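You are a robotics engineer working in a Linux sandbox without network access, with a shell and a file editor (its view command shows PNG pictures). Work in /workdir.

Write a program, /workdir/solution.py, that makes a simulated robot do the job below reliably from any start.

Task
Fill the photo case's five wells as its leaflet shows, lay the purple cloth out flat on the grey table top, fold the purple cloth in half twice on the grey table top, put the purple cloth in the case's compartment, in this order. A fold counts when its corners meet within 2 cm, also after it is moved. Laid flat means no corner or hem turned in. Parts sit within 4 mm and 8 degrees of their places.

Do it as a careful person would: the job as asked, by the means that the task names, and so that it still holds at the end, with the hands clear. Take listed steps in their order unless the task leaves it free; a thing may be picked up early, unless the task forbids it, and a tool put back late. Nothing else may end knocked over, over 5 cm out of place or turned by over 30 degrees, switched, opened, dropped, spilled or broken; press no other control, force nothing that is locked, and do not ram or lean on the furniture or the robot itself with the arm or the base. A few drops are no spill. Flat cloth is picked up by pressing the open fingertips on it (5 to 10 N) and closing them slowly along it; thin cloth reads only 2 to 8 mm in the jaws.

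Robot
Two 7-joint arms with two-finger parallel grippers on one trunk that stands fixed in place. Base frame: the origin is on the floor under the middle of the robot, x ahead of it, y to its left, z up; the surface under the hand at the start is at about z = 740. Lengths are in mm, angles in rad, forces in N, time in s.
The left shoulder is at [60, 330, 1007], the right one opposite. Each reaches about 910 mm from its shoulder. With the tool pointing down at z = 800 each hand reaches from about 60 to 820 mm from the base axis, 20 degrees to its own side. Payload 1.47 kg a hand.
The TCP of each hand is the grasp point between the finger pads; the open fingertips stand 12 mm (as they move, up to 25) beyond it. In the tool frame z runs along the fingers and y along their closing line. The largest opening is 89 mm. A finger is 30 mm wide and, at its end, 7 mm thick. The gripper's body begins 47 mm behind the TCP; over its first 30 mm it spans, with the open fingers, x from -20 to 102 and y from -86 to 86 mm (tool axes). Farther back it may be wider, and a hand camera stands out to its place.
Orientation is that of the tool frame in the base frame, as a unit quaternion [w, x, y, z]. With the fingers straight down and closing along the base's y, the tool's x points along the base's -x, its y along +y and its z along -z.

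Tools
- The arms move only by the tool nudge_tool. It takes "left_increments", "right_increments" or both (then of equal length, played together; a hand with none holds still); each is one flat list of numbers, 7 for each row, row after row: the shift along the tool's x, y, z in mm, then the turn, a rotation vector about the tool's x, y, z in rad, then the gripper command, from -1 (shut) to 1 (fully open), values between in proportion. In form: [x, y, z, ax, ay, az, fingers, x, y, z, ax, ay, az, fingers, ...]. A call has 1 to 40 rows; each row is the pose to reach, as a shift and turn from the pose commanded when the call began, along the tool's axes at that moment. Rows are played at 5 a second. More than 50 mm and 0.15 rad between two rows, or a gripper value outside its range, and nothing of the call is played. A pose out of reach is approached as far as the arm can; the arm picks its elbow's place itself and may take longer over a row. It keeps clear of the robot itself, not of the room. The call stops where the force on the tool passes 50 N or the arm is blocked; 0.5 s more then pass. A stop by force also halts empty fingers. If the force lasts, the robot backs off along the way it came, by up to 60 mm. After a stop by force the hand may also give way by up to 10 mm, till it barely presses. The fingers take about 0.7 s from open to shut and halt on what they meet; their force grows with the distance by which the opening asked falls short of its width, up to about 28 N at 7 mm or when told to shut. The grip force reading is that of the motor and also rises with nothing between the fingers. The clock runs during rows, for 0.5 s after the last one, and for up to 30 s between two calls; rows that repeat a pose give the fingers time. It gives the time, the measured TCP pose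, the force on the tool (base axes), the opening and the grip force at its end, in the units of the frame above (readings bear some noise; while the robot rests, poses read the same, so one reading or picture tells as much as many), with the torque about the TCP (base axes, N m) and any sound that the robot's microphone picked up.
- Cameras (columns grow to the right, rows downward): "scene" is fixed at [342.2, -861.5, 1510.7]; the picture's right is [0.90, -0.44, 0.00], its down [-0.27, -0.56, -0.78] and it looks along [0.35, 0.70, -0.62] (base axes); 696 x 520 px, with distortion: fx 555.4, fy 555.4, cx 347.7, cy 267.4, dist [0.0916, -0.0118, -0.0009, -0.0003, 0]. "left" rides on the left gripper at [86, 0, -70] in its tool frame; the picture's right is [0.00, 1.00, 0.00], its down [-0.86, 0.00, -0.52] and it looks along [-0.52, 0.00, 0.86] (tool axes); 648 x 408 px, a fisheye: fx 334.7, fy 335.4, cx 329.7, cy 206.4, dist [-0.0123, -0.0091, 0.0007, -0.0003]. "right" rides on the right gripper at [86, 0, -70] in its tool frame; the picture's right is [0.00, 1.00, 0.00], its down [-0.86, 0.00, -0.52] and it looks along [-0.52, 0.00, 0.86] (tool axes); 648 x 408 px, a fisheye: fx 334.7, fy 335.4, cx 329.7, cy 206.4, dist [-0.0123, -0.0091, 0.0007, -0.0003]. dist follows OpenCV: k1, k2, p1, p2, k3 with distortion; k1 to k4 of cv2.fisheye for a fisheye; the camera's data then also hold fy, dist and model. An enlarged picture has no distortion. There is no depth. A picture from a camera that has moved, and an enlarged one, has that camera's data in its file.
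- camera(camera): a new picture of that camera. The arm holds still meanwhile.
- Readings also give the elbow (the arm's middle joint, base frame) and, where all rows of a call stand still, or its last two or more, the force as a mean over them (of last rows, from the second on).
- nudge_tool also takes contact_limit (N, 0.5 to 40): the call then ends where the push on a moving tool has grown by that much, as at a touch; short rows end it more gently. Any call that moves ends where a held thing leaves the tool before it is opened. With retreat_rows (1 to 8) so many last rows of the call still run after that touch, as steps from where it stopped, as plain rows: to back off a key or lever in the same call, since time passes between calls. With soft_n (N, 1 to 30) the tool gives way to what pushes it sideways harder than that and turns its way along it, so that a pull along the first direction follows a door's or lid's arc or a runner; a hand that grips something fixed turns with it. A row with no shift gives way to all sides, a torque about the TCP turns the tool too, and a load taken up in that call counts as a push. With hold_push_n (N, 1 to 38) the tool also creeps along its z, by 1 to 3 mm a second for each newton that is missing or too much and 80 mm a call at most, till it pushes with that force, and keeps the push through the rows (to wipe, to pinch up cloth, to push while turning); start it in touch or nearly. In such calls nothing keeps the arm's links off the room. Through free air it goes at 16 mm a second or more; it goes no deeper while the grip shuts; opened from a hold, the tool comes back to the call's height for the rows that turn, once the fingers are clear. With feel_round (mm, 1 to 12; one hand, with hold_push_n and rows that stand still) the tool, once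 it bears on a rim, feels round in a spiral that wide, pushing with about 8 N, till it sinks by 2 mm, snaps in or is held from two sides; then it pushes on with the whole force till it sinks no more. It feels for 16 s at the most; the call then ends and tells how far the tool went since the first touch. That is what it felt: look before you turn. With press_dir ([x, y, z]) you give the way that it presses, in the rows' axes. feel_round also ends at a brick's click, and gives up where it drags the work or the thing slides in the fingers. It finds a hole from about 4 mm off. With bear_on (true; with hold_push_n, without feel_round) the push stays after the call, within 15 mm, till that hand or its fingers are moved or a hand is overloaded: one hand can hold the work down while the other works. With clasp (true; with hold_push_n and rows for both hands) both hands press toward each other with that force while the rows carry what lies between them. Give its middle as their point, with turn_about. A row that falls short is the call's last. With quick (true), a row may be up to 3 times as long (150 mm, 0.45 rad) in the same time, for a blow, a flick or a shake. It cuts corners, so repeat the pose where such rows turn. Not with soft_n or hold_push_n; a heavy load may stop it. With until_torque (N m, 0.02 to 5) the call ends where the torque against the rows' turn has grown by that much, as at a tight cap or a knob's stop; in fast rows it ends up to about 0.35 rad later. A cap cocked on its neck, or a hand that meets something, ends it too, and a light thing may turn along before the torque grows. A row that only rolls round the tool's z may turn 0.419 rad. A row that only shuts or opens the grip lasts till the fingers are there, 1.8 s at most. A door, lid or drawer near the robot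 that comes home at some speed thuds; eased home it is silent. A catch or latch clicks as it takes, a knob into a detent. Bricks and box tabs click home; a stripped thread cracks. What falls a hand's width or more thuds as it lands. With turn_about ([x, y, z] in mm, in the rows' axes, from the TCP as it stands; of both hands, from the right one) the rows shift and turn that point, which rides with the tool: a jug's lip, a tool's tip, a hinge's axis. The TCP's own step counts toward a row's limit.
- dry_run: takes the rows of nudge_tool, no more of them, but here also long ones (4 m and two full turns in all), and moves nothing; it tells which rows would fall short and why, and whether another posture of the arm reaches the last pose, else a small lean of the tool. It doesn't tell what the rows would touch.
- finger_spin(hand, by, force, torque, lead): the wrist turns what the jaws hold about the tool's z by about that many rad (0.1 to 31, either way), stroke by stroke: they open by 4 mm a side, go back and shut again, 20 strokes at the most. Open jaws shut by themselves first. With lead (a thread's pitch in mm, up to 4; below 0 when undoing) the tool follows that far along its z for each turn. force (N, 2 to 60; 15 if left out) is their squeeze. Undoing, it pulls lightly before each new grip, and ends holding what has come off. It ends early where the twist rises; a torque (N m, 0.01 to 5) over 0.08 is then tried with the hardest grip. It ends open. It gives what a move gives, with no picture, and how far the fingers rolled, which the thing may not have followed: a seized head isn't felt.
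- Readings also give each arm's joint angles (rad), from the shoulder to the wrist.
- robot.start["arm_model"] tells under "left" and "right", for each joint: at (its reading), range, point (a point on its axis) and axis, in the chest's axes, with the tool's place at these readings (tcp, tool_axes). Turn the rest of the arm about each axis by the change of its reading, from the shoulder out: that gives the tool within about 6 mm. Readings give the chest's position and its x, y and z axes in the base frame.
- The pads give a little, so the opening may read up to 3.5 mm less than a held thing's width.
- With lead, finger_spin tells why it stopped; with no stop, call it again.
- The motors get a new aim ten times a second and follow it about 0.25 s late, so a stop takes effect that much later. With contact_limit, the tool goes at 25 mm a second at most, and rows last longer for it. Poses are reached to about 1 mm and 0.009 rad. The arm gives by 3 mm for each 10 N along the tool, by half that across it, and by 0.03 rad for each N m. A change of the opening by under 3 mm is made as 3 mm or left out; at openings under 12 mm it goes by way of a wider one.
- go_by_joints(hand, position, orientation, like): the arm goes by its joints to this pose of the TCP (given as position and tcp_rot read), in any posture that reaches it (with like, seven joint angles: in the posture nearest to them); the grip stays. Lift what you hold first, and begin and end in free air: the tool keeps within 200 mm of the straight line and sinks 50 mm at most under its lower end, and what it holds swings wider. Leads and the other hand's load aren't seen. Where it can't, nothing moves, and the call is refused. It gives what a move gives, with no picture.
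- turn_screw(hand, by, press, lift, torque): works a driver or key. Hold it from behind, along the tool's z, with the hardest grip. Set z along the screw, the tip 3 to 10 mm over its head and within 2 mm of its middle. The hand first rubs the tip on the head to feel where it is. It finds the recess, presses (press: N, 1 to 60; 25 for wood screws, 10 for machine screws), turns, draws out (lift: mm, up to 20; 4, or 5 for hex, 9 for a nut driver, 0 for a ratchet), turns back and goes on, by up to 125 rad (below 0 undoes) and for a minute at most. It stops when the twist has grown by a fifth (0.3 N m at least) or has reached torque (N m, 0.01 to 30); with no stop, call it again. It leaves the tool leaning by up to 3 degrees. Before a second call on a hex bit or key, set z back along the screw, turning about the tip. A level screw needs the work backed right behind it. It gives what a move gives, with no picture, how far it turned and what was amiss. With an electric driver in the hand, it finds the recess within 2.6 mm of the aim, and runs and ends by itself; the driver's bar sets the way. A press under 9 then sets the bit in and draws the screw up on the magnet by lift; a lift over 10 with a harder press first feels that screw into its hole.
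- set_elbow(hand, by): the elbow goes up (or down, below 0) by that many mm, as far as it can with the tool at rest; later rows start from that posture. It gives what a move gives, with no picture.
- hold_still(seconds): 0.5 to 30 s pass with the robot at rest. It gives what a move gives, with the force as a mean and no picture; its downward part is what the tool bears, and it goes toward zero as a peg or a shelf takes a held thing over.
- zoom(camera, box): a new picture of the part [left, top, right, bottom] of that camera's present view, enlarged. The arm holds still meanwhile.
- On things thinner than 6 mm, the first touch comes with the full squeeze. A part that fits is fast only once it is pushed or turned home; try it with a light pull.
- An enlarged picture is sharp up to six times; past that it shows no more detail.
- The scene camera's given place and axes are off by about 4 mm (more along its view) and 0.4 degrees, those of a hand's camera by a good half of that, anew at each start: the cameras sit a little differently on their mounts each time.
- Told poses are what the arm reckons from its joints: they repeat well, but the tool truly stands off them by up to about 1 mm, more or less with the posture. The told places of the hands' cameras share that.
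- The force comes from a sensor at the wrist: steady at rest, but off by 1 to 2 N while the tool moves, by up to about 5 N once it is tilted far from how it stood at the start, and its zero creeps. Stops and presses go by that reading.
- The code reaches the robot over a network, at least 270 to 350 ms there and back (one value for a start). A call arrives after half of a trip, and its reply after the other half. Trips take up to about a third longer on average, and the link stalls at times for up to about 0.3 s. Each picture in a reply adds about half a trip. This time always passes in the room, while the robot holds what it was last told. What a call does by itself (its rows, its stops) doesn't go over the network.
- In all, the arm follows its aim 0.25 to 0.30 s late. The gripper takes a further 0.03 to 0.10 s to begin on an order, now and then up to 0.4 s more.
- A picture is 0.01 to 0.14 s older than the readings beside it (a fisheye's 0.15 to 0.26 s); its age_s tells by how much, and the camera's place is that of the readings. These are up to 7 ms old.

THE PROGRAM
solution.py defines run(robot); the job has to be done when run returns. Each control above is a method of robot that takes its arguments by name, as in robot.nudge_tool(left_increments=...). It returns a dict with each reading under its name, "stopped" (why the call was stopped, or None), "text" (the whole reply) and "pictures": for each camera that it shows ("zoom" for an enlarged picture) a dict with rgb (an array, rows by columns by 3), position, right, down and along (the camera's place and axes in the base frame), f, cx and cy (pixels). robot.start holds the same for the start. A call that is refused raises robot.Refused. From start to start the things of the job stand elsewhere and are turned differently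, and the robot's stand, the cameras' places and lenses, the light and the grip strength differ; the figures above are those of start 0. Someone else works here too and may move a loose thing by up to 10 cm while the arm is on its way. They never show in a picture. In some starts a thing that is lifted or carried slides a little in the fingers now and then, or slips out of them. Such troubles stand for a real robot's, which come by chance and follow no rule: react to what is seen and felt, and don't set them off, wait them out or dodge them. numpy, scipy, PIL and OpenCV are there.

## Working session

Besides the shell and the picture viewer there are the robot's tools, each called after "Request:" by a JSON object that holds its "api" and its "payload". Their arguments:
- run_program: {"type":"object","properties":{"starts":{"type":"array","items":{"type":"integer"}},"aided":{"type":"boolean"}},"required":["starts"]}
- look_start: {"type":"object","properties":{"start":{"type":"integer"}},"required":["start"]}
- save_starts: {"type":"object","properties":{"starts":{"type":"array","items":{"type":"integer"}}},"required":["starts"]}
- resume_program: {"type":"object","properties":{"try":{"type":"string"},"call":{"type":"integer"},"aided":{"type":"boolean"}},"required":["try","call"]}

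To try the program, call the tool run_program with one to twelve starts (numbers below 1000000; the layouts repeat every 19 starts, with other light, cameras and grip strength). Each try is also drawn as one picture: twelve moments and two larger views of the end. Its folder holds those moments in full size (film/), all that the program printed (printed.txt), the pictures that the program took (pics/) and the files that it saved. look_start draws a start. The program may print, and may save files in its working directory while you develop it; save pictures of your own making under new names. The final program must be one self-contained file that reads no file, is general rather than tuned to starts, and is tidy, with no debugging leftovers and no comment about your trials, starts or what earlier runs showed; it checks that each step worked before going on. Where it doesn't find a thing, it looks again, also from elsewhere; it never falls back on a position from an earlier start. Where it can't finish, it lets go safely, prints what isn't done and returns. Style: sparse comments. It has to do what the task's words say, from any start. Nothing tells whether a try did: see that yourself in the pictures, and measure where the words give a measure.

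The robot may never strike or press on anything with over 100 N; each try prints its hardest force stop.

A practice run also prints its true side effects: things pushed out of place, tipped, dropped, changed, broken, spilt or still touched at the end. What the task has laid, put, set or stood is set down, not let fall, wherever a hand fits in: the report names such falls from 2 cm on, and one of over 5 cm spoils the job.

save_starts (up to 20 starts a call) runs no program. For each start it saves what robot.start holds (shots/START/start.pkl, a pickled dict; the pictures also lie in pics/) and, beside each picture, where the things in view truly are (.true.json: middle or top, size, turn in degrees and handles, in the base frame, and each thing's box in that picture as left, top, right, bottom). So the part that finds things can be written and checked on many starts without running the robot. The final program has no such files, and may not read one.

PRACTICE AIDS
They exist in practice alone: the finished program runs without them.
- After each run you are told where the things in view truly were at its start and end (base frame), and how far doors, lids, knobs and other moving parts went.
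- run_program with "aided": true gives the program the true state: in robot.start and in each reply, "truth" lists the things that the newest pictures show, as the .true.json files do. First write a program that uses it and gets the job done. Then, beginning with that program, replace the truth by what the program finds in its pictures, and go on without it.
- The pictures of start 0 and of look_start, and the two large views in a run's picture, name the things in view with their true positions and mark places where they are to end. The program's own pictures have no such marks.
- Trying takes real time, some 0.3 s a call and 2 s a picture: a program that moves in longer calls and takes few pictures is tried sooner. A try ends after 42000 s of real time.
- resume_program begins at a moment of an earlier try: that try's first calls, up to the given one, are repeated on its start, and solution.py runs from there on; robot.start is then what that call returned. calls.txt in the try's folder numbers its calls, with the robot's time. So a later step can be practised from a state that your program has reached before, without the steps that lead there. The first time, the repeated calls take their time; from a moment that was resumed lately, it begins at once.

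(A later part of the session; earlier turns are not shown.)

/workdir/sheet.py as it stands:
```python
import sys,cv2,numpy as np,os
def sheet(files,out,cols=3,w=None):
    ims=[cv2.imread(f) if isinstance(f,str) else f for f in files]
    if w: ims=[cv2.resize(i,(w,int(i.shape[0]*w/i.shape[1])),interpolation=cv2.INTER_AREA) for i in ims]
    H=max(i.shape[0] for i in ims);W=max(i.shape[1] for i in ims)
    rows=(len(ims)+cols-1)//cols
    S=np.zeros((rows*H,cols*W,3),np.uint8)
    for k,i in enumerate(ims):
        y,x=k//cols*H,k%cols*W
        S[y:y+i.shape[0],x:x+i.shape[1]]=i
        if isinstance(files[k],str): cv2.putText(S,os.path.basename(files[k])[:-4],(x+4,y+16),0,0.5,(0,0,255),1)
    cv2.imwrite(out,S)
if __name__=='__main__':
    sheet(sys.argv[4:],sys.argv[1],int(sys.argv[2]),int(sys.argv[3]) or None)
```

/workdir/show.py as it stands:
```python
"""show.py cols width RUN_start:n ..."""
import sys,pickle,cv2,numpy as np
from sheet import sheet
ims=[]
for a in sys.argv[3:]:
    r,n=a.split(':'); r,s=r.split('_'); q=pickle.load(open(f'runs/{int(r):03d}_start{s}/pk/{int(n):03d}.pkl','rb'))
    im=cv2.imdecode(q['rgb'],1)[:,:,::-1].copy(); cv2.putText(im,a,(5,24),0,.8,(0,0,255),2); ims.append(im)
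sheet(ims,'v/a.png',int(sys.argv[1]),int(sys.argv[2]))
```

```bash
cd /workdir && for d in runs/064_start*; do echo "== $d: $(grep -h "PROXY" $d/log.txt | sed 's/\[\[.*\]\]//' | tr -d '\n' | sed 's/PROXY//g' | cut -c1-330)"; done; grep -h -A12 "VAR . True" runs/064_start158/log.txt | cut -c1-230 | head -30
```

```text
== runs/064_start151:    B 15 [2.0, 4.3]  115   C 13 [2.3, 2.0]  153   D 12 [3.1, 2.3]  189   E 11 [3.5, 2.3]  223
== runs/064_start152:    C 13 [3.2, 2.4]  137   D 19 [4.0, 2.4]  174
== runs/064_start153:    D 25 [1.5, 1.5]  111   E 45 [2.3, 2.3]  145   A 34 [2.7, 2.7]  182   B 14 [1.9, 2.7]  308   C 16 [2.7, 1.9]  345
== runs/064_start154:    E 7 [3.5, 4.3]  96   A 5 [3.2, 4.9]  133   B 6 [2.7, 2.7]  167   C 8 [2.4, 4.1]  205   D 13 [3.5, 5.7]  244   E 7 [3.2, 5.1]  280   A 12 [2.4, 2.4]  316
== runs/064_start155:    A 48 [3.1, 2.7]  203
== runs/064_start156:    B 17 [3.6, 4.3]  211   C 21 [3.6, 4.8]  246
== runs/064_start157:    C 7 [3.8, 2.8]  89   D 36 [3.1, 4.9]  125   E 4 [3.8, 2.8]  216   A 21 [3.5, 4.5]  250   B 20 [3.1, 2.1]  282
== runs/064_start158:    D 12 [1.9, 1.9]  93   E 21 [1.9, 1.9]  199   A fail   B fail   C fail
== runs/064_start159:    E 18 [2.4, 1.7]  147   A 16 [3.1, 2.9]  181
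== runs/064_start160: 
== runs/064_start161:    B 24 [3.6, 2.9]  114   C 26 [4.3, 4.3]  148   D 26 [6.8, 2.3]  184   E 24 [4.3, 4.9]  216   A 24 [3.6, 3.6]  251   B 24 [3.2, 4.3]  284
== runs/064_start162:    C 20 [2.1, 2.1]  110   D 45 [2.7, 2.1]  146
VAR B True
[256] {left: 20, right: 20} real=18.7/2518 t=769.9 L[585.6,189.9,903.9] F[-0.1,0.0,0.8] w58.1 q[0.0,0.2,0.3,2.0,-0.1,0.9,0.6] R[457.3,15.3,881.0] F[0.2,-0.5,-0.1] w40.8 q[0.8,0.2,-0.1,2.2,-0.2,0.5,-1.8]
[257] {left: 7, right: 7} real=2.4/2520 t=772.2 L[608.6,194.5,832.3] F[-0.2,0.3,0.5] w49.1 q[0.0,0.5,0.2,1.8,-0.1,0.9,0.7] R[484.0,146.5,837.2] F[0.1,-0.3,0.2] w46.7 q[0.9,0.5,0.0,1.8,-0.4,0.5,-2.3]
[258] camera {camera: right} real=1.2/2522
  match 1 1014
[259] {left: 15, contact_limit: 5} real=10.1/2532 t=776.8 L[608.8,194.4,764.7] F[0.2,0.1,0.8] w57.5 q[0.1,0.6,0.2,1.8,-0.2,0.7,0.7] !! ["stopped in row 15 (left hand): the force on the tool changed by as much as was asked; the com
[260] {left: 9, hold_push_n: 8.0} real=61.6/2593 t=784.5 L[610.5,192.6,766.7] F[-0.4,0.0,8.9] w4.9 q[0.1,0.6,0.2,1.8,-0.2,0.7,0.7]
  crease 4.9
[261] {left: 5, right: 5} real=19.6/2613 t=786.9 L[610.5,192.6,766.7] F[0.2,-0.2,7.5] w4.9 q[0.1,0.6,0.2,1.8,-0.2,0.7,0.7] R[482.6,147.4,779.4] F[0.1,-0.4,0.0] w39.7 q[0.9,0.6,-0.0,1.8,-0.4,0.4,-2.3]
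  LOOP 0
[262] {left: 5, right: 5} real=16.1/2629 t=788.7 L[636.6,204.2,806.5] F[-0.2,0.1,0.4] w1.9 q[0.0,0.6,0.2,1.7,-0.1,0.9,0.7] R[512.4,157.7,787.6] F[0.1,-0.4,-0.2] w39.7 q[0.8,0.7,0.0,1.7,-0.4,0.5,-2.3]
[263] zoom {camera: right, box: [148.0, 85.0, 513.0, 407.0]} real=7.1/2636
  LOOP 263
--
VAR C True
[301] {left: 20, right: 20} real=17.3/2948 t=886.4 L[602.4,195.4,905.3] F[-0.4,0.3,0.3] w56.4 q[-0.0,0.4,0.3,1.8,-0.1,1.0,0.6] R[472.3,13.7,881.5] F[0.1,-0.2,-0.2] w41.3 q[0.9,0.2,-0.2,2.2,-0.1,0.5,-1.9]
[302] {left: 7, right: 7} real=2.0/2950 t=888.8 L[624.7,201.1,834.8] F[-0.4,0.3,0.4] w49.1 q[-0.0,0.6,0.3,1.6,-0.1,1.1,0.7] R[501.7,146.0,836.7] F[0.0,-0.2,-0.2] w47.2 q[0.9,0.6,-0.1,1.8,-0.2,0.5,-2.5]
[303] camera {camera: right} real=1.1/2951
  match 10 1068
[304] {left: 15, contact_limit: 5} real=9.4/2961 t=893.7 L[624.7,199.3,766.8] F[0.1,0.1,1.2] w46.4 q[0.0,0.7,0.2,1.6,-0.1,1.0,0.7] !! ["stopped in row 15 (left hand): the force on the tool changed by as much as was asked; the comm
[305] {left: 9, hold_push_n: 8.0} real=21.1/2982 t=897.5 L[626.4,198.1,768.9] F[-0.2,-0.2,8.9] w9.7 q[0.0,0.7,0.2,1.6,-0.1,1.0,0.6]
  crease 9.7
[306] {left: 6, right: 6} real=14.1/2996 t=899.6 L[626.4,198.1,768.8] F[-0.2,-0.3,9.2] w9.7 q[0.0,0.7,0.2,1.6,-0.1,1.0,0.6] R[504.3,147.2,771.8] F[0.1,-0.1,0.0] w71.6 q[0.9,0.7,-0.1,1.8,-0.2,0.4,-2.5]
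  LOOP 0
[307] {left: 6, right: 6} real=13.6/3010 t=901.6 L[624.8,199.3,832.8] F[-0.7,0.2,0.4] w7.3 q[-0.0,0.6,0.3,1.6,-0.0,1.1,0.6] R[501.3,146.7,776.7] F[0.0,-0.4,-0.1] w44.0 q[0.9,0.7,-0.1,1.8,-0.3,0.4,-2.5]
[308] zoom {camera: right, box: [141.0, 102.0, 516.0, 407.0]} real=2.9/3013
  LOOP 308
```

```bash
cd /workdir && for s in 153 158 154 157 151 159 162; do echo "== $s: $(grep -A14 -h '^PHASE fold the cloth$' runs/064_start$s/log.txt | grep 'lifted' | tr -d '\n')"; done; grep -h "VAR\|LOOP\|pinched\|crease\|PROXY" runs/064_start158/log.txt | sed -n '/VAR/,$p' | cut -c1-100 | tr '\n' ';'; python3 show.py 5 380 64_158:87 64_158:89 64_158:91 64_158:93 64_158:193 64_158:195 64_158:197 64_158:199 64_158:263 64_158:308 2>&1 | tail -1
```

```text
== 153:   lifted [2.3, 1.9]  lifted [2.3, 2.3]
== 158:   lifted [2.4, 2.4]  lifted [2.4, 2.4]
== 154:   lifted [2.4, 2.4]
== 157:   lifted [2.4, 2.4]  lifted [2.4, 2.1]
== 151:   lifted [2.3, 2.3]
== 159:   lifted [1.9, 1.9]
== 162:   lifted [2.1, 2.1]
VAR D False;  crease 1.9;  LOOP 0;  LOOP 85;  LOOP 87;  LOOP 89;  pinched [1.9, 1.9] 91;  PROXY D 12 [1.9, 1.9] [[-130.0, 118.0, 124.0, -119.0], [131.0, 133.0, 135.0, 133.0], [0.0, 0.0, 0.;  pinched [6.5, 6.5];  pinched [7.3, 3.5];  pinched [1.9, 4.9];  pinched [2.4, 2.4];VAR E False;  crease 1.9;  LOOP 0;  LOOP 193;  LOOP 195;  pinched [1.9, 1.9] 197;  PROXY E 21 [1.9, 1.9] [[-127.0, -125.0, 139.0, 132.0], [143.0, 135.0, 126.0, 133.0], [6.0, 1.0, 0.;VAR A False;  crease 5.7;  LOOP 0;  LOOP 227;  LOOP 229;  LOOP 231;  pinched [0.0, 1.9] 233;  PROXY A fail;VAR B True;  crease 4.9;  LOOP 0;  LOOP 263;  LOOP 265;  pinched [0.0, 1.9] 267;  PROXY B fail;VAR C True;  crease 9.7;  LOOP 0;  LOOP 308;  LOOP 310;  LOOP 312;  pinched [0.0, 7.3] 314;  PROXY C fail;  pinched [2.7, 4.1];
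```

```bash
cd /workdir && python3 show.py 6 300 64_158:85 64_158:87 64_158:89 64_158:91 64_158:93 64_158:193 64_158:195 64_158:197 64_158:199 64_158:227 64_158:229 64_158:231 64_158:263 64_158:265 64_158:267 64_158:308 64_158:310 64_158:312 2>&1 | tail -1
```

```text
(no output)
```

View /workdir/v/a.png

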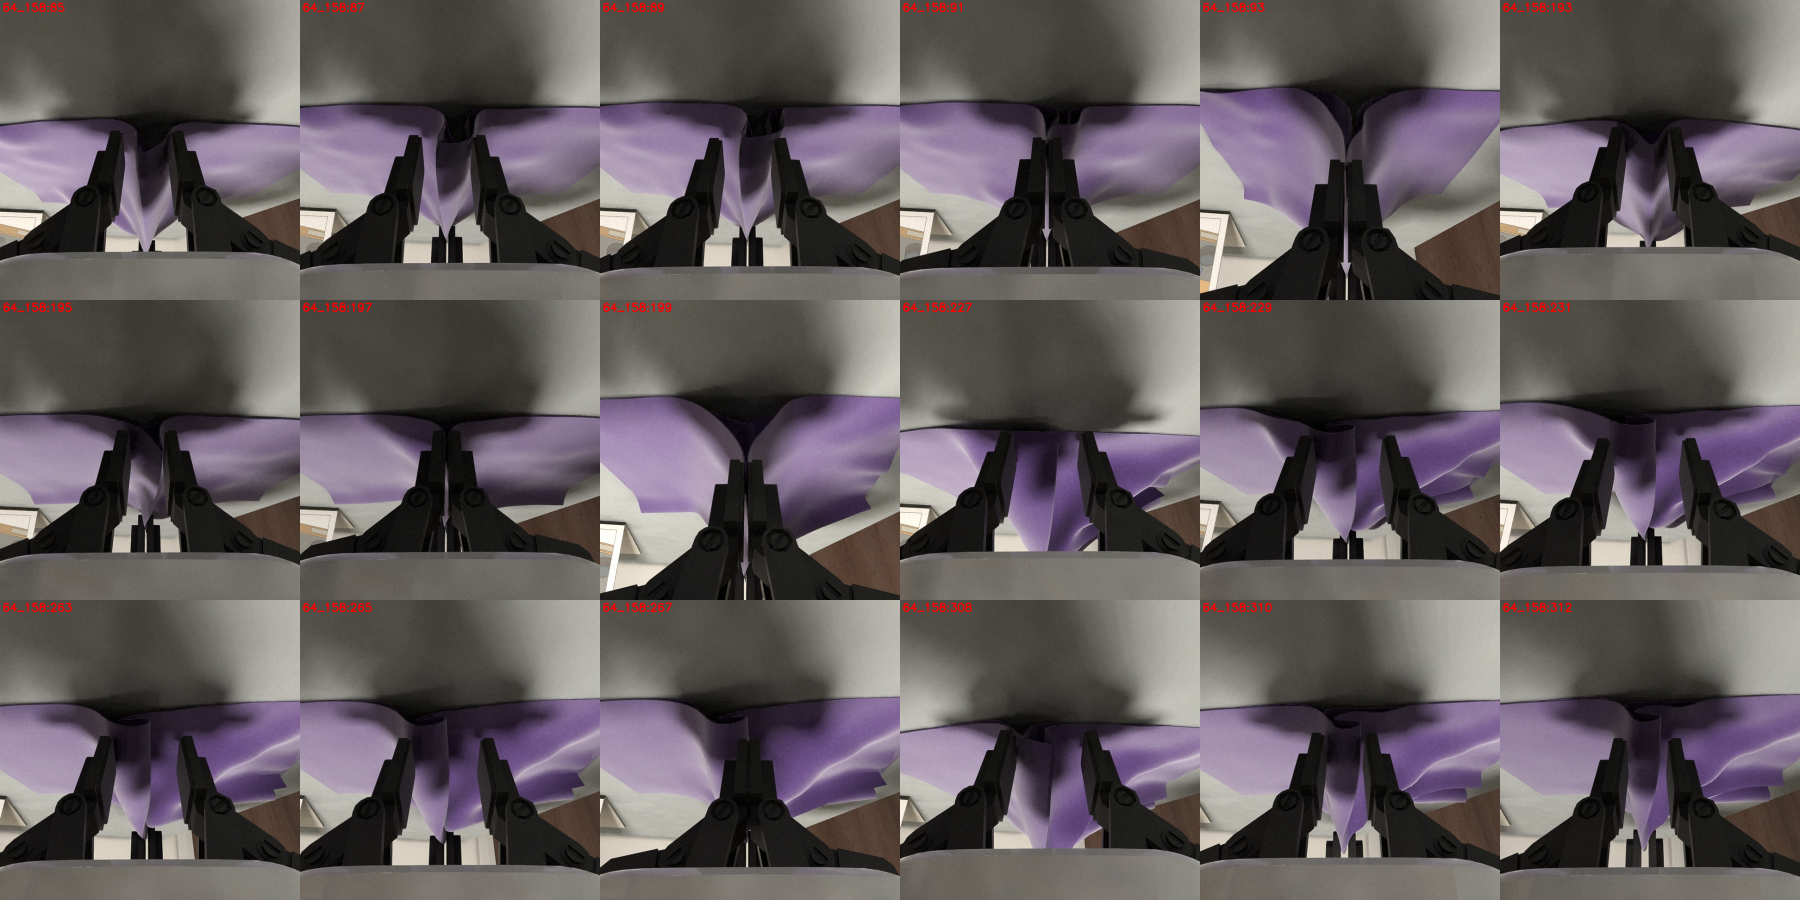

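```bash
cd /workdir && cat src/room.py src/parts.py
```

```text
# ---------------------------------------------------------------- what stands where

WELL_PLAY = 1.0


class Room:
    def __init__(self, robot):
        self.robot = robot
        self.table = self.case = self.board = self.leaflet = self.heap = None
        self.cloth = self.overview = None
        self.wells, self.parts = {}, {}
        self.sightings, self.false_leads = [], []

    def survey(self):
        robot, left, right = self.robot, self.robot.left, self.robot.right
        for x, y in ((480, -230), (420, -160), (550, -300)):
            robot.follow({left: [(*left.vantage(at([x, y + 490], TABLE_Z), 590, 90, -18), MAX_OPENING)],
                          right: [(*right.vantage(at([x, y], TABLE_Z), 590, 270, -26, 26), MAX_OPENING)]})
            views = [robot.look(left), robot.look(right)]
            for hand, view in zip((left, right), views):
                hand.cast = view.cast = colour_cast(view)
            self.table = find_table(*views)
            if self.take_in(views) and self.heap:
                return
        raise GiveUp("the case or the cloth was not found")

    def take_in(self, views):
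        case, heap = find_case(views[-1], self.table), find_heap(views, self.table)
        if heap is not None:
            self.cloth, self.heap = heap.mean(0), Prism(heap, TABLE_Z + 55)
        if case is not None:
            self.case, self.board, self.overview = case, find_board(views[-1], self.table), views[-1]
            known = [thing for thing in (self.case, self.board, self.heap) if thing]
            self.leaflet = find_leaflet(views[-1], self.table, known) or self.leaflet
            say("  room", self.table.centre, case.centre, case.yaw, self.cloth)
        return case is not None

    def look_for_case(self):
        robot, hand = self.robot, self.robot.right
        for yaw in (270, 180, 90):
            target = at(np.minimum(self.case.centre, [550, -180]), TABLE_Z)
            robot.travel(hand, *hand.vantage(target, 560, yaw, -24, 24))
            if self.take_in([robot.look(hand)]):
                return
        raise GiveUp("the case was not found")

    def check_case(self, view):
        """Look for the case anew unless the picture shows it where it was."""
        case = find_case(view, self.table)
        if case is None or np.abs(case.corners() - self.case.corners()).max() > 15:
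            self.robot.rearrange({})
            self.look_for_case()

    def compartment(self):
        return Box(self.case.point(COMPARTMENT_AT), self.case.yaw, *COMPARTMENT_SIZE)

    def foam(self):
        return Box(self.case.point(FOAM_AT), self.case.yaw, *FOAM_SIZE)

    def well_view(self, yaw, distance=290, along=0):
        hand, target = self.robot.right, at(self.case.point(np.add(FOAM_AT, [0, along])), CASE_TOP)
        yaw += bearing(target - hand.shoulder)
        self.robot.travel(hand, *hand.vantage(target, distance, yaw, -12 if distance > 250 else 0, 20))
        return self.robot.zoom(hand, target, 0.42 * distance)

    def measure_wells(self, first_yaw):
        """Find the wells, give each its part by width, and learn how the right camera sits."""
        kinds = sorted(KINDS, key=lambda kind: -kind.radius)
        views = [self.well_view(first_yaw)]
        wells = find_wells(views[0], self.foam())
        if wells is None or np.abs(wells[:, 2] - [kind.radius + WELL_PLAY for kind in kinds]).max() > 2:
            return False
        wells[:, 2] = [kind.radius + WELL_PLAY for kind in kinds]
        views += [self.well_view(*pose) for pose in ((-70, 180, -50), (-160,), (-250,), (-250, 180, 50))]
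        mount, places, seen = calibrate(views, wells)
        say("  calibrated", mount, seen * 100)
        if seen > 0.8:
            self.robot.right.mount = mount
            self.overview.remount(mount)
            self.case = find_case(self.overview, self.table) or self.case
            self.wells = dict(zip(kinds, self.case.local(places)))
        return seen > 0.8

    def well(self, kind):
        return self.case.point(self.wells[kind])

    def ground(self, xy):
        if self.case.gap(xy) < 0:
            return CASE_FLOOR if self.compartment().gap(xy) < 0 else CASE_TOP
        return BOARD_TOP if self.board and self.board.gap(xy) < 0 else TABLE_Z

    def look_for_parts(self, kinds, attempt):
        """Note roughly where those parts are; each attempt looks from another place."""
        robot, hand = self.robot, self.robot.right
        corner = self.table.centre - self.table.half
        shift, yaw = (((240, 220), 270), ((240, 260), 180), ((200, 180), 90), ((300, 420), 270))[attempt % 4]
        robot.travel(hand, *hand.vantage(at(corner + shift, TABLE_Z), 480, yaw, -15, 20), MAX_OPENING)
        robot.untangle(hand)
        view = robot.look(hand)
        self.parts = {kind: part for kind, part in self.parts.items() if kind not in kinds}

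        def allowed(grid):
            free = (self.table.gap(grid) < (15 if attempt < 2 else 90)) & (grid[..., 0] < corner[0] + 450)
            free &= np.linalg.norm(grid - hand.shoulder[:2], axis=-1) < 730
            if self.leaflet:
                free &= self.leaflet.gap(grid) > 20
            return free & (self.case.gap(grid) > 0) if attempt == 0 else free

        self.sightings = [part for part in spot_parts(view, kinds, allowed, self.ground) if part.score > 0.12]
        self.parts.update({kind: leads[0] for kind in kinds if (leads := self.leads(kind))})
        for kind in kinds: say("  spotted", kind.name, [(p.centre[:2].round().tolist(), round(p.score * 100)) for p in self.leads(kind)])  # dev

    def leads(self, kind):
        """The sightings of that kind, the most promising first."""
        def promise(part):
            def here(others):
                return [other for other in others if norm((other.centre - part.centre)[:2]) < 24]

            rival = any(other.score > part.score for other in here(self.sightings))
            refuted = sum(other.kind is kind for other in here(self.false_leads))
            return part.score - 0.15 * rival - 0.25 * refuted - 0.3 * (self.foam().gap(part.centre) < 10)

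        return sorted((part for part in self.sightings if part.kind is kind), key=promise, reverse=True)

    def furniture(self):
        return [thing for thing in (self.case, self.board, self.leaflet) if thing]

    def obstacles(self):
        case = self.case
        walls = [Box(case.point(middle), case.yaw, *size, CASE_TOP) for middle, size in CASE_BLOCKS]
        neighbour = Box(self.table.centre - [0, TABLE_SIZE[1] + 10], 0, *TABLE_SIZE, TABLE_Z + 70)
        stand = [Box(hand.shoulder, 0, 150, 150, hand.shoulder[2] + 80) for hand in self.robot.hands]
        return walls + self.furniture()[1:] + stand + [neighbour, Box([0, 0], 0, 380, 940, TABLE_Z + 20)]

    def clearance(self, hand, position, rot, opening, skip=None):
        """How far the gripper and the wrist stay from what stands on the table, and from its top but for the fingertips."""
        things = self.obstacles() + [part for kind, part in self.parts.items() if kind is not skip]
        local = gripper_points(round(opening))
        points = np.vstack([position + local @ rot.T, hand.shoulder + Posture(hand, position, rot).wrist])
        height = points[:, 2] - TABLE_Z + np.r_[np.where(local[:, 2] > -20, 12, 0), 0]
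        gaps = np.min([height] + [thing.distance(points) for thing in things], axis=0)
        return float(min(gaps[:-1].min(), gaps[-1] - 75))


# ---------------------------------------------------------------- filling the wells

CARRY_Z = TABLE_Z + 86
SURE = 0.5


class Packer:
    def __init__(self, robot, room):
        self.robot, self.room, self.hand = robot, room, robot.right

    # ---- looking

    def inspect(self, kind, guess, reach=30):
        """Fit the part in two close pictures from different sides."""
        robot, hand, views = self.robot, self.hand, []
        ground = CASE_TOP - WELL_DEPTH if norm(guess[:2] - self.room.well(kind)) < 15 else self.room.ground(guess)
        away, first = bearing(guess - hand.shoulder), hand.twist()
        for yaw in (first, first + (70 if first < 180 else -70)):
            robot.travel(hand, *hand.vantage(guess, 200, away + yaw), MAX_OPENING)
            views.append(robot.zoom(hand, guess, reach + 40))
        part = locate_part(views, kind, guess, reach, ground)
        say("  inspect", kind.name, part.centre, part.tilt, part.score * 100, Spy.me.truth.get(kind.name, {}).get("centre"))
        return part if part.score > SURE else None

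    def find(self, kind, waiting, first_look):
        room = self.room
        leads = [room.parts[kind]] if kind in room.parts else []
        for attempt in range(first_look, first_look + 6):
            for lead in leads:
                part = self.inspect(kind, lead.centre)
                if part:
                    room.parts[kind] = part
                    return part
                room.false_leads.append(lead)
            room.look_for_parts(waiting, attempt)
            leads = room.leads(kind)[:2]
        raise GiveUp(f"the {kind.name} was not found")

    def in_hand(self, expected):
        """The held part in the tool's axes as the camera sees it, or None if it is gone."""
        hand, kind = self.hand, expected.kind
        if hand.width < 2 * kind.radius - 9:
            return None
        view = self.robot.zoom(hand, hand.pos + hand.rot @ expected.centre, 48)
        best = None
        for drop, swing in sorted(product((0, 7, 14), (0, -12, 12, -25, 25)), key=lambda slide: slide[0] + abs(slide[1])):
            guess = expected.moved(0, turn([0, 1, 0], swing)).moved(hand.pos - drop * UP, hand.rot)
            part = refine_part([view], guess, (4, 2.5, 1.5, 1), (4, 4, 4, 5, 5))
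            best = part if best is None or part.score > best.score else best
            if best.score > 0.6:
                break
        held = best.moved(-hand.rot.T @ hand.pos, hand.rot.T)
        say("  held", held.centre - expected.centre, angle_between(held.axis, expected.axis), held.score * 100)
        return held if held.score > 0.35 else expected

    def unseated(self, kinds):
        """Those of the kinds that are not seen in their wells, neither in two pictures of all wells nor from close by."""
        room, first = self.room, self.hand.twist()
        views = [room.well_view(yaw) for yaw in (first, first + (90 if first < 180 else -90))]

        def seat(kind):
            return Part(kind, at(room.well(kind), CASE_TOP - WELL_DEPTH + kind.height / 2), UP)

        def is_home(part, play):
            if part is None or part.score < 0.35:
                return False
            offset = part.centre - seat(part.kind).centre
            say("  seated?", part.kind.name, offset, part.tilt, part.score * 100)
            return norm(offset[:2]) < play and abs(offset[2]) < 4 and part.tilt < 2 * play

        missing = [kind for kind in kinds
                   if not is_home(refine_part(views, seat(kind), (6, 4, 2.5, 1.5), (20, 20, 20, 0.3, 0.3), WELL_DEPTH + 2), 5)]
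        if missing:
            room.look_for_case()
        room.parts.update({kind: seat(kind) for kind in kinds})
        return [kind for kind in missing if not is_home(self.inspect(kind, seat(kind).centre, 14), 10)]

    # ---- planning

    def pose_for(self, held, foot, yaw):
        """The tool's pose that holds the part upright on that foot."""
        rot = tool_axes(yaw)
        rot = turn(np.cross(rot @ held.axis, UP), angle_between(rot @ held.axis, UP)) @ rot
        return foot - rot @ held.foot, rot

    def best_pose(self, poses, opening, skip):
        """Of (cost, position, axes), the reachable one with the best mix of cost, clearance and short turn."""
        hand, ranked = self.hand, []
        for cost, position, rot in poses:
            if hand.reaches(position, rot) and hand.reaches(position + 85 * UP, rot):
                room = min(self.room.clearance(hand, position + rise * UP, rot, opening, skip) for rise in (0, 25))
                cost += abs(Posture(hand, position, rot).roll - hand.roll) - 2 * min(room, 12) - 10 * min(room, 1.5)
                ranked.append((cost, position, rot, room))
        return min(ranked, key=lambda pose: pose[0], default=None)

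    def plan_grasp(self, part):
        kind, reach = part.kind, tip_length(2 * part.kind.radius)
        seat = at(self.room.well(kind), CASE_TOP - WELL_DEPTH)
        plans = []
        for margin in (18, 9):
            poses = []
            if part.tilt < 12:
                for pitch in (0, -15, -30):
                    rots = [tool_axes(yaw, pitch) for yaw in range(0, 360, 15)]
                    tips = part.foot + part.axis * (WELL_DEPTH + 3 - pitch / 4)
                    if any(self.hand.reaches(tips - part.foot + seat - reach * rot[:, 2], rot, 0.01) for rot in rots):
                        poses += [(-pitch / 2, tips - reach * rot[:, 2], rot) for rot in rots]
            else:
                for pitch, height, depth in product((44, 33, 22, 11, 0, -11), (21, 26, 31), (0, 3, 6, 9)):
                    rot, slant = tool_axes(bearing(-part.axis), pitch), part.tilt - pitch
                    cost = max(slant - 45, 0) / 3 + 3 * max(slant - 69, 0) + abs(height - kind.height / 2) / 3 - 2.2 * depth
                    poses.append((cost, part.foot + height * part.axis + (depth - reach) * rot[:, 2], rot))
            best = self.best_pose(poses, 2 * kind.radius + margin, kind)
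            if best:
                plans.append((*best, 2 * kind.radius + margin))
                if best[3] > 2.5:
                    break
        return min(plans, key=lambda plan: plan[0])[1:] if plans else None

    def free_spots(self):
        room, shoulder = self.room, self.hand.shoulder[:2]
        spots = lattice(*FIELD, 25).reshape(-1, 2)
        gaps = [-room.table.gap(spots) - 15] + [thing.gap(spots) for thing in (room.case, room.board, room.heap) if thing]
        gaps += [np.linalg.norm(spots - part.centre[:2], axis=1) - 40 for part in room.parts.values()]
        gaps = np.min(gaps + ([room.leaflet.gap(spots) - 40] if room.leaflet else []), axis=0)
        reach = np.linalg.norm(spots - shoulder, axis=1)
        good = (gaps > 32) & (reach > 250) & (reach < 670)
        return spots[good][np.argsort(np.abs(reach - 500)[good] / 8 - np.minimum(gaps[good], 70))]

    # ---- moving

    def pick(self, part):
        """Grip the part and lift it; gives it in the tool's axes, or None."""
        robot, hand, kind = self.robot, self.hand, part.kind
        plan = self.plan_grasp(part)
        if plan is None:
            raise GiveUp(f"the {kind.name} cannot be gripped where it is")
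        position, rot, _, opening = plan
        say("  grasp", position, bearing(rot[:, 1]) - 90, angle_between(rot[:, 2], -UP), plan[2], opening)
        del self.room.parts[kind]
        robot.travel(hand, position + UP * (kind.height - 5), rot, opening)
        touched = not robot.move(hand, position, speed=25, contact_limit=5)
        if norm(hand.pos - position) < 5:
            if touched:
                robot.move(hand, hand.pos + 1.5 * UP, settle=0)
            seen = refine_part([robot.zoom(hand, part.centre, 48)], part, (3, 1.5, 1), (3, 3, 3, 3, 3))
            say("  at grip", seen.centre - part.centre, seen.score * 100)
            if seen.score > 0.3:
                robot.grip([hand], 2 * kind.radius - 10, rows=3, settle=2)
                if abs(hand.width - 2 * kind.radius) < 5:
                    held = part.moved(-hand.rot.T @ hand.pos, hand.rot.T)
                    robot.move(hand, at(hand.pos, hand.pos[2] + CARRY_Z - part.foot[2] + kind.radius * norm(part.axis[:2])), speed=150)
                    return Part(kind, held.centre * [1, 0, 1], held.axis * [1, 0, 1])
                robot.grip([hand], opening)
        robot.move(hand, hand.pos + 70 * UP, speed=150)
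        return None

    def let_go(self, kind, back):
        self.robot.grip([self.hand], 2 * kind.radius + 10, rows=3, settle=2)
        self.robot.move(self.hand, self.hand.pos + back, speed=120, settle=0)

    def stand_up(self, held):
        """Set a toppled part on its foot on a free spot of the table."""
        robot, hand, kind = self.robot, self.hand, held.kind
        best = None
        for spot in self.free_spots()[:40]:
            foot = at(spot, TABLE_Z)
            pose = self.best_pose([(0, *self.pose_for(held, foot + 6 * UP, yaw)) for yaw in range(0, 360, 20)], 2 * kind.radius + 10, kind)
            if pose and (best is None or pose[3] > best[1][3]):
                best = (foot, pose)
                if pose[3] > 7:
                    break
        if best is None:
            raise GiveUp(f"there is no room to stand the {kind.name} up")
        foot, (_, position, rot, _) = best
        say("  stand at", foot, bearing(rot[:, 1]) - 90, angle_between(rot[:, 2], -UP), best[1][3])
        robot.travel(hand, position + 110 * UP, rot, floor=TABLE_Z + 170)
        robot.untangle(hand)
        robot.move(hand, position + 40 * UP, rot, speed=25, contact_limit=8)
        held = self.in_hand(held)
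        if held:
            position, rot = self.pose_for(held, foot, hand.yaw())
            robot.move(hand, position + 20 * UP, rot)
            robot.move(hand, position - 6 * UP, speed=15, contact_limit=2.5)
            self.let_go(kind, 25 * UP - 60 * hand.rot[:, 2])
            robot.move(hand, hand.pos + 120 * UP, settle=0)
            self.room.parts[kind] = Part(kind, foot + UP * kind.height / 2, UP)

    def insert(self, held):
        """Put the held part in its well; False if it was lost on the way."""
        robot, hand, room, kind = self.robot, self.hand, self.room, held.kind
        for _ in range(5):
            seat = at(room.well(kind), CASE_TOP - WELL_DEPTH)
            pose = self.best_pose([(0, *self.pose_for(held, seat + 10 * UP, yaw)) for yaw in range(0, 360, 15)], 2 * kind.radius + 10, kind)
            if pose is None:
                break
            yaw = bearing(pose[2][:, 1]) - 90
            position, rot = self.pose_for(held, at(seat[:2] + (kind.radius - 4) * heading(yaw), CARRY_Z), yaw)
            robot.travel(hand, position, rot, floor=position[2])
            held = self.in_hand(held)
            if held is None:
                return False
            xy = refine_well(robot.zoom(hand, at(seat, CASE_TOP), kind.radius + 18), seat[:2], kind.radius + WELL_PLAY)
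            if xy is None:
                room.look_for_case()
                continue
            say("  well", xy - seat[:2])
            room.wells[kind] = room.case.local(xy)
            position, rot = self.pose_for(held, at(xy, seat[2]), yaw)
            robot.move(hand, position + (WELL_DEPTH + 12) * UP, rot, speed=120)
            robot.move(hand, position - 4 * UP, rot, speed=15, contact_limit=3)
            say("  depth", hand.pos[2] - position[2])
            if hand.width > kind.radius and WELL_DEPTH - 4 < hand.pos[2] - position[2] < WELL_DEPTH + 3:
                robot.grip([hand], hand.opening, settle=3, hold_push_n=6, feel_round=3)
            if hand.width < kind.radius or hand.pos[2] - position[2] < 6:
                self.let_go(kind, 60 * UP)
                return True
            robot.move(hand, hand.pos + 40 * UP, speed=100)
        self.stand_up(held)
        return False

    def pack(self, kind, waiting, first_look):
        for attempt in range(6):
            held = self.pick(self.find(kind, waiting, min(first_look + attempt, 1)))
            if held and angle_between(held.axis, -UP) > 35:
                self.stand_up(held)
            elif held and self.insert(held):
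                return
        raise GiveUp(f"the {kind.name} could not be put in its well")

    def fill(self, waiting):
        for count in range(10):
            if not waiting:
                return
            kind, *later = waiting
            self.pack(kind, waiting, count + len(waiting) != len(KINDS))
            waiting = self.unseated([other for other in KINDS if other not in later]) + later
        raise GiveUp("the parts do not stay in their wells")

    def make_room(self):
        """Slide the case aside a little if the cloth would not fit between it and the table's left edge."""
        robot, hand, room, case = self.robot, self.hand, self.room, self.room.case

        def spare(box):
            return room.table.corners()[:, 1].max() - box.corners()[:, 1].max() - CLOTH_SIDE

        places = [Box(case.centre - [0, shift], case.yaw + swing, *CASE_SIZE) for shift in (10, 25, 40) for swing in range(-20, 21, 5)]
        places = [box for box in places if all(thing.gap(box.outline()).min() > 10 for thing in room.furniture()[1:])]
        pose = self.best_pose([(0, at(case.point([along, 106 * side]), CASE_FLOOR + 5 + tip_length(0)), tool_axes(case.yaw + flip))
                               for along, side, flip in product((-20, 10), (1, -1), (0, 180))], 36, None)
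        if spare(case) > 18 or not places or pose is None or pose[3] < 2:
            return
        goal, (_, position, rot, _) = max(places, key=spare), pose
        say("  make room", spare(case), spare(goal), goal.centre, goal.yaw)
        robot.travel(hand, position + 30 * UP, rot, 36)
        if robot.move(hand, position, speed=25, contact_limit=5):
            robot.grip([hand], 0, rows=4, settle=2)
            robot.move(hand, at(goal.point(case.local(position)), position[2]), turn(UP, goal.yaw - case.yaw) @ rot, speed=20, contact_limit=20)
            robot.grip([hand], 36, rows=2)
        robot.move(hand, hand.pos + 70 * UP, speed=150)
        room.look_for_case()
```

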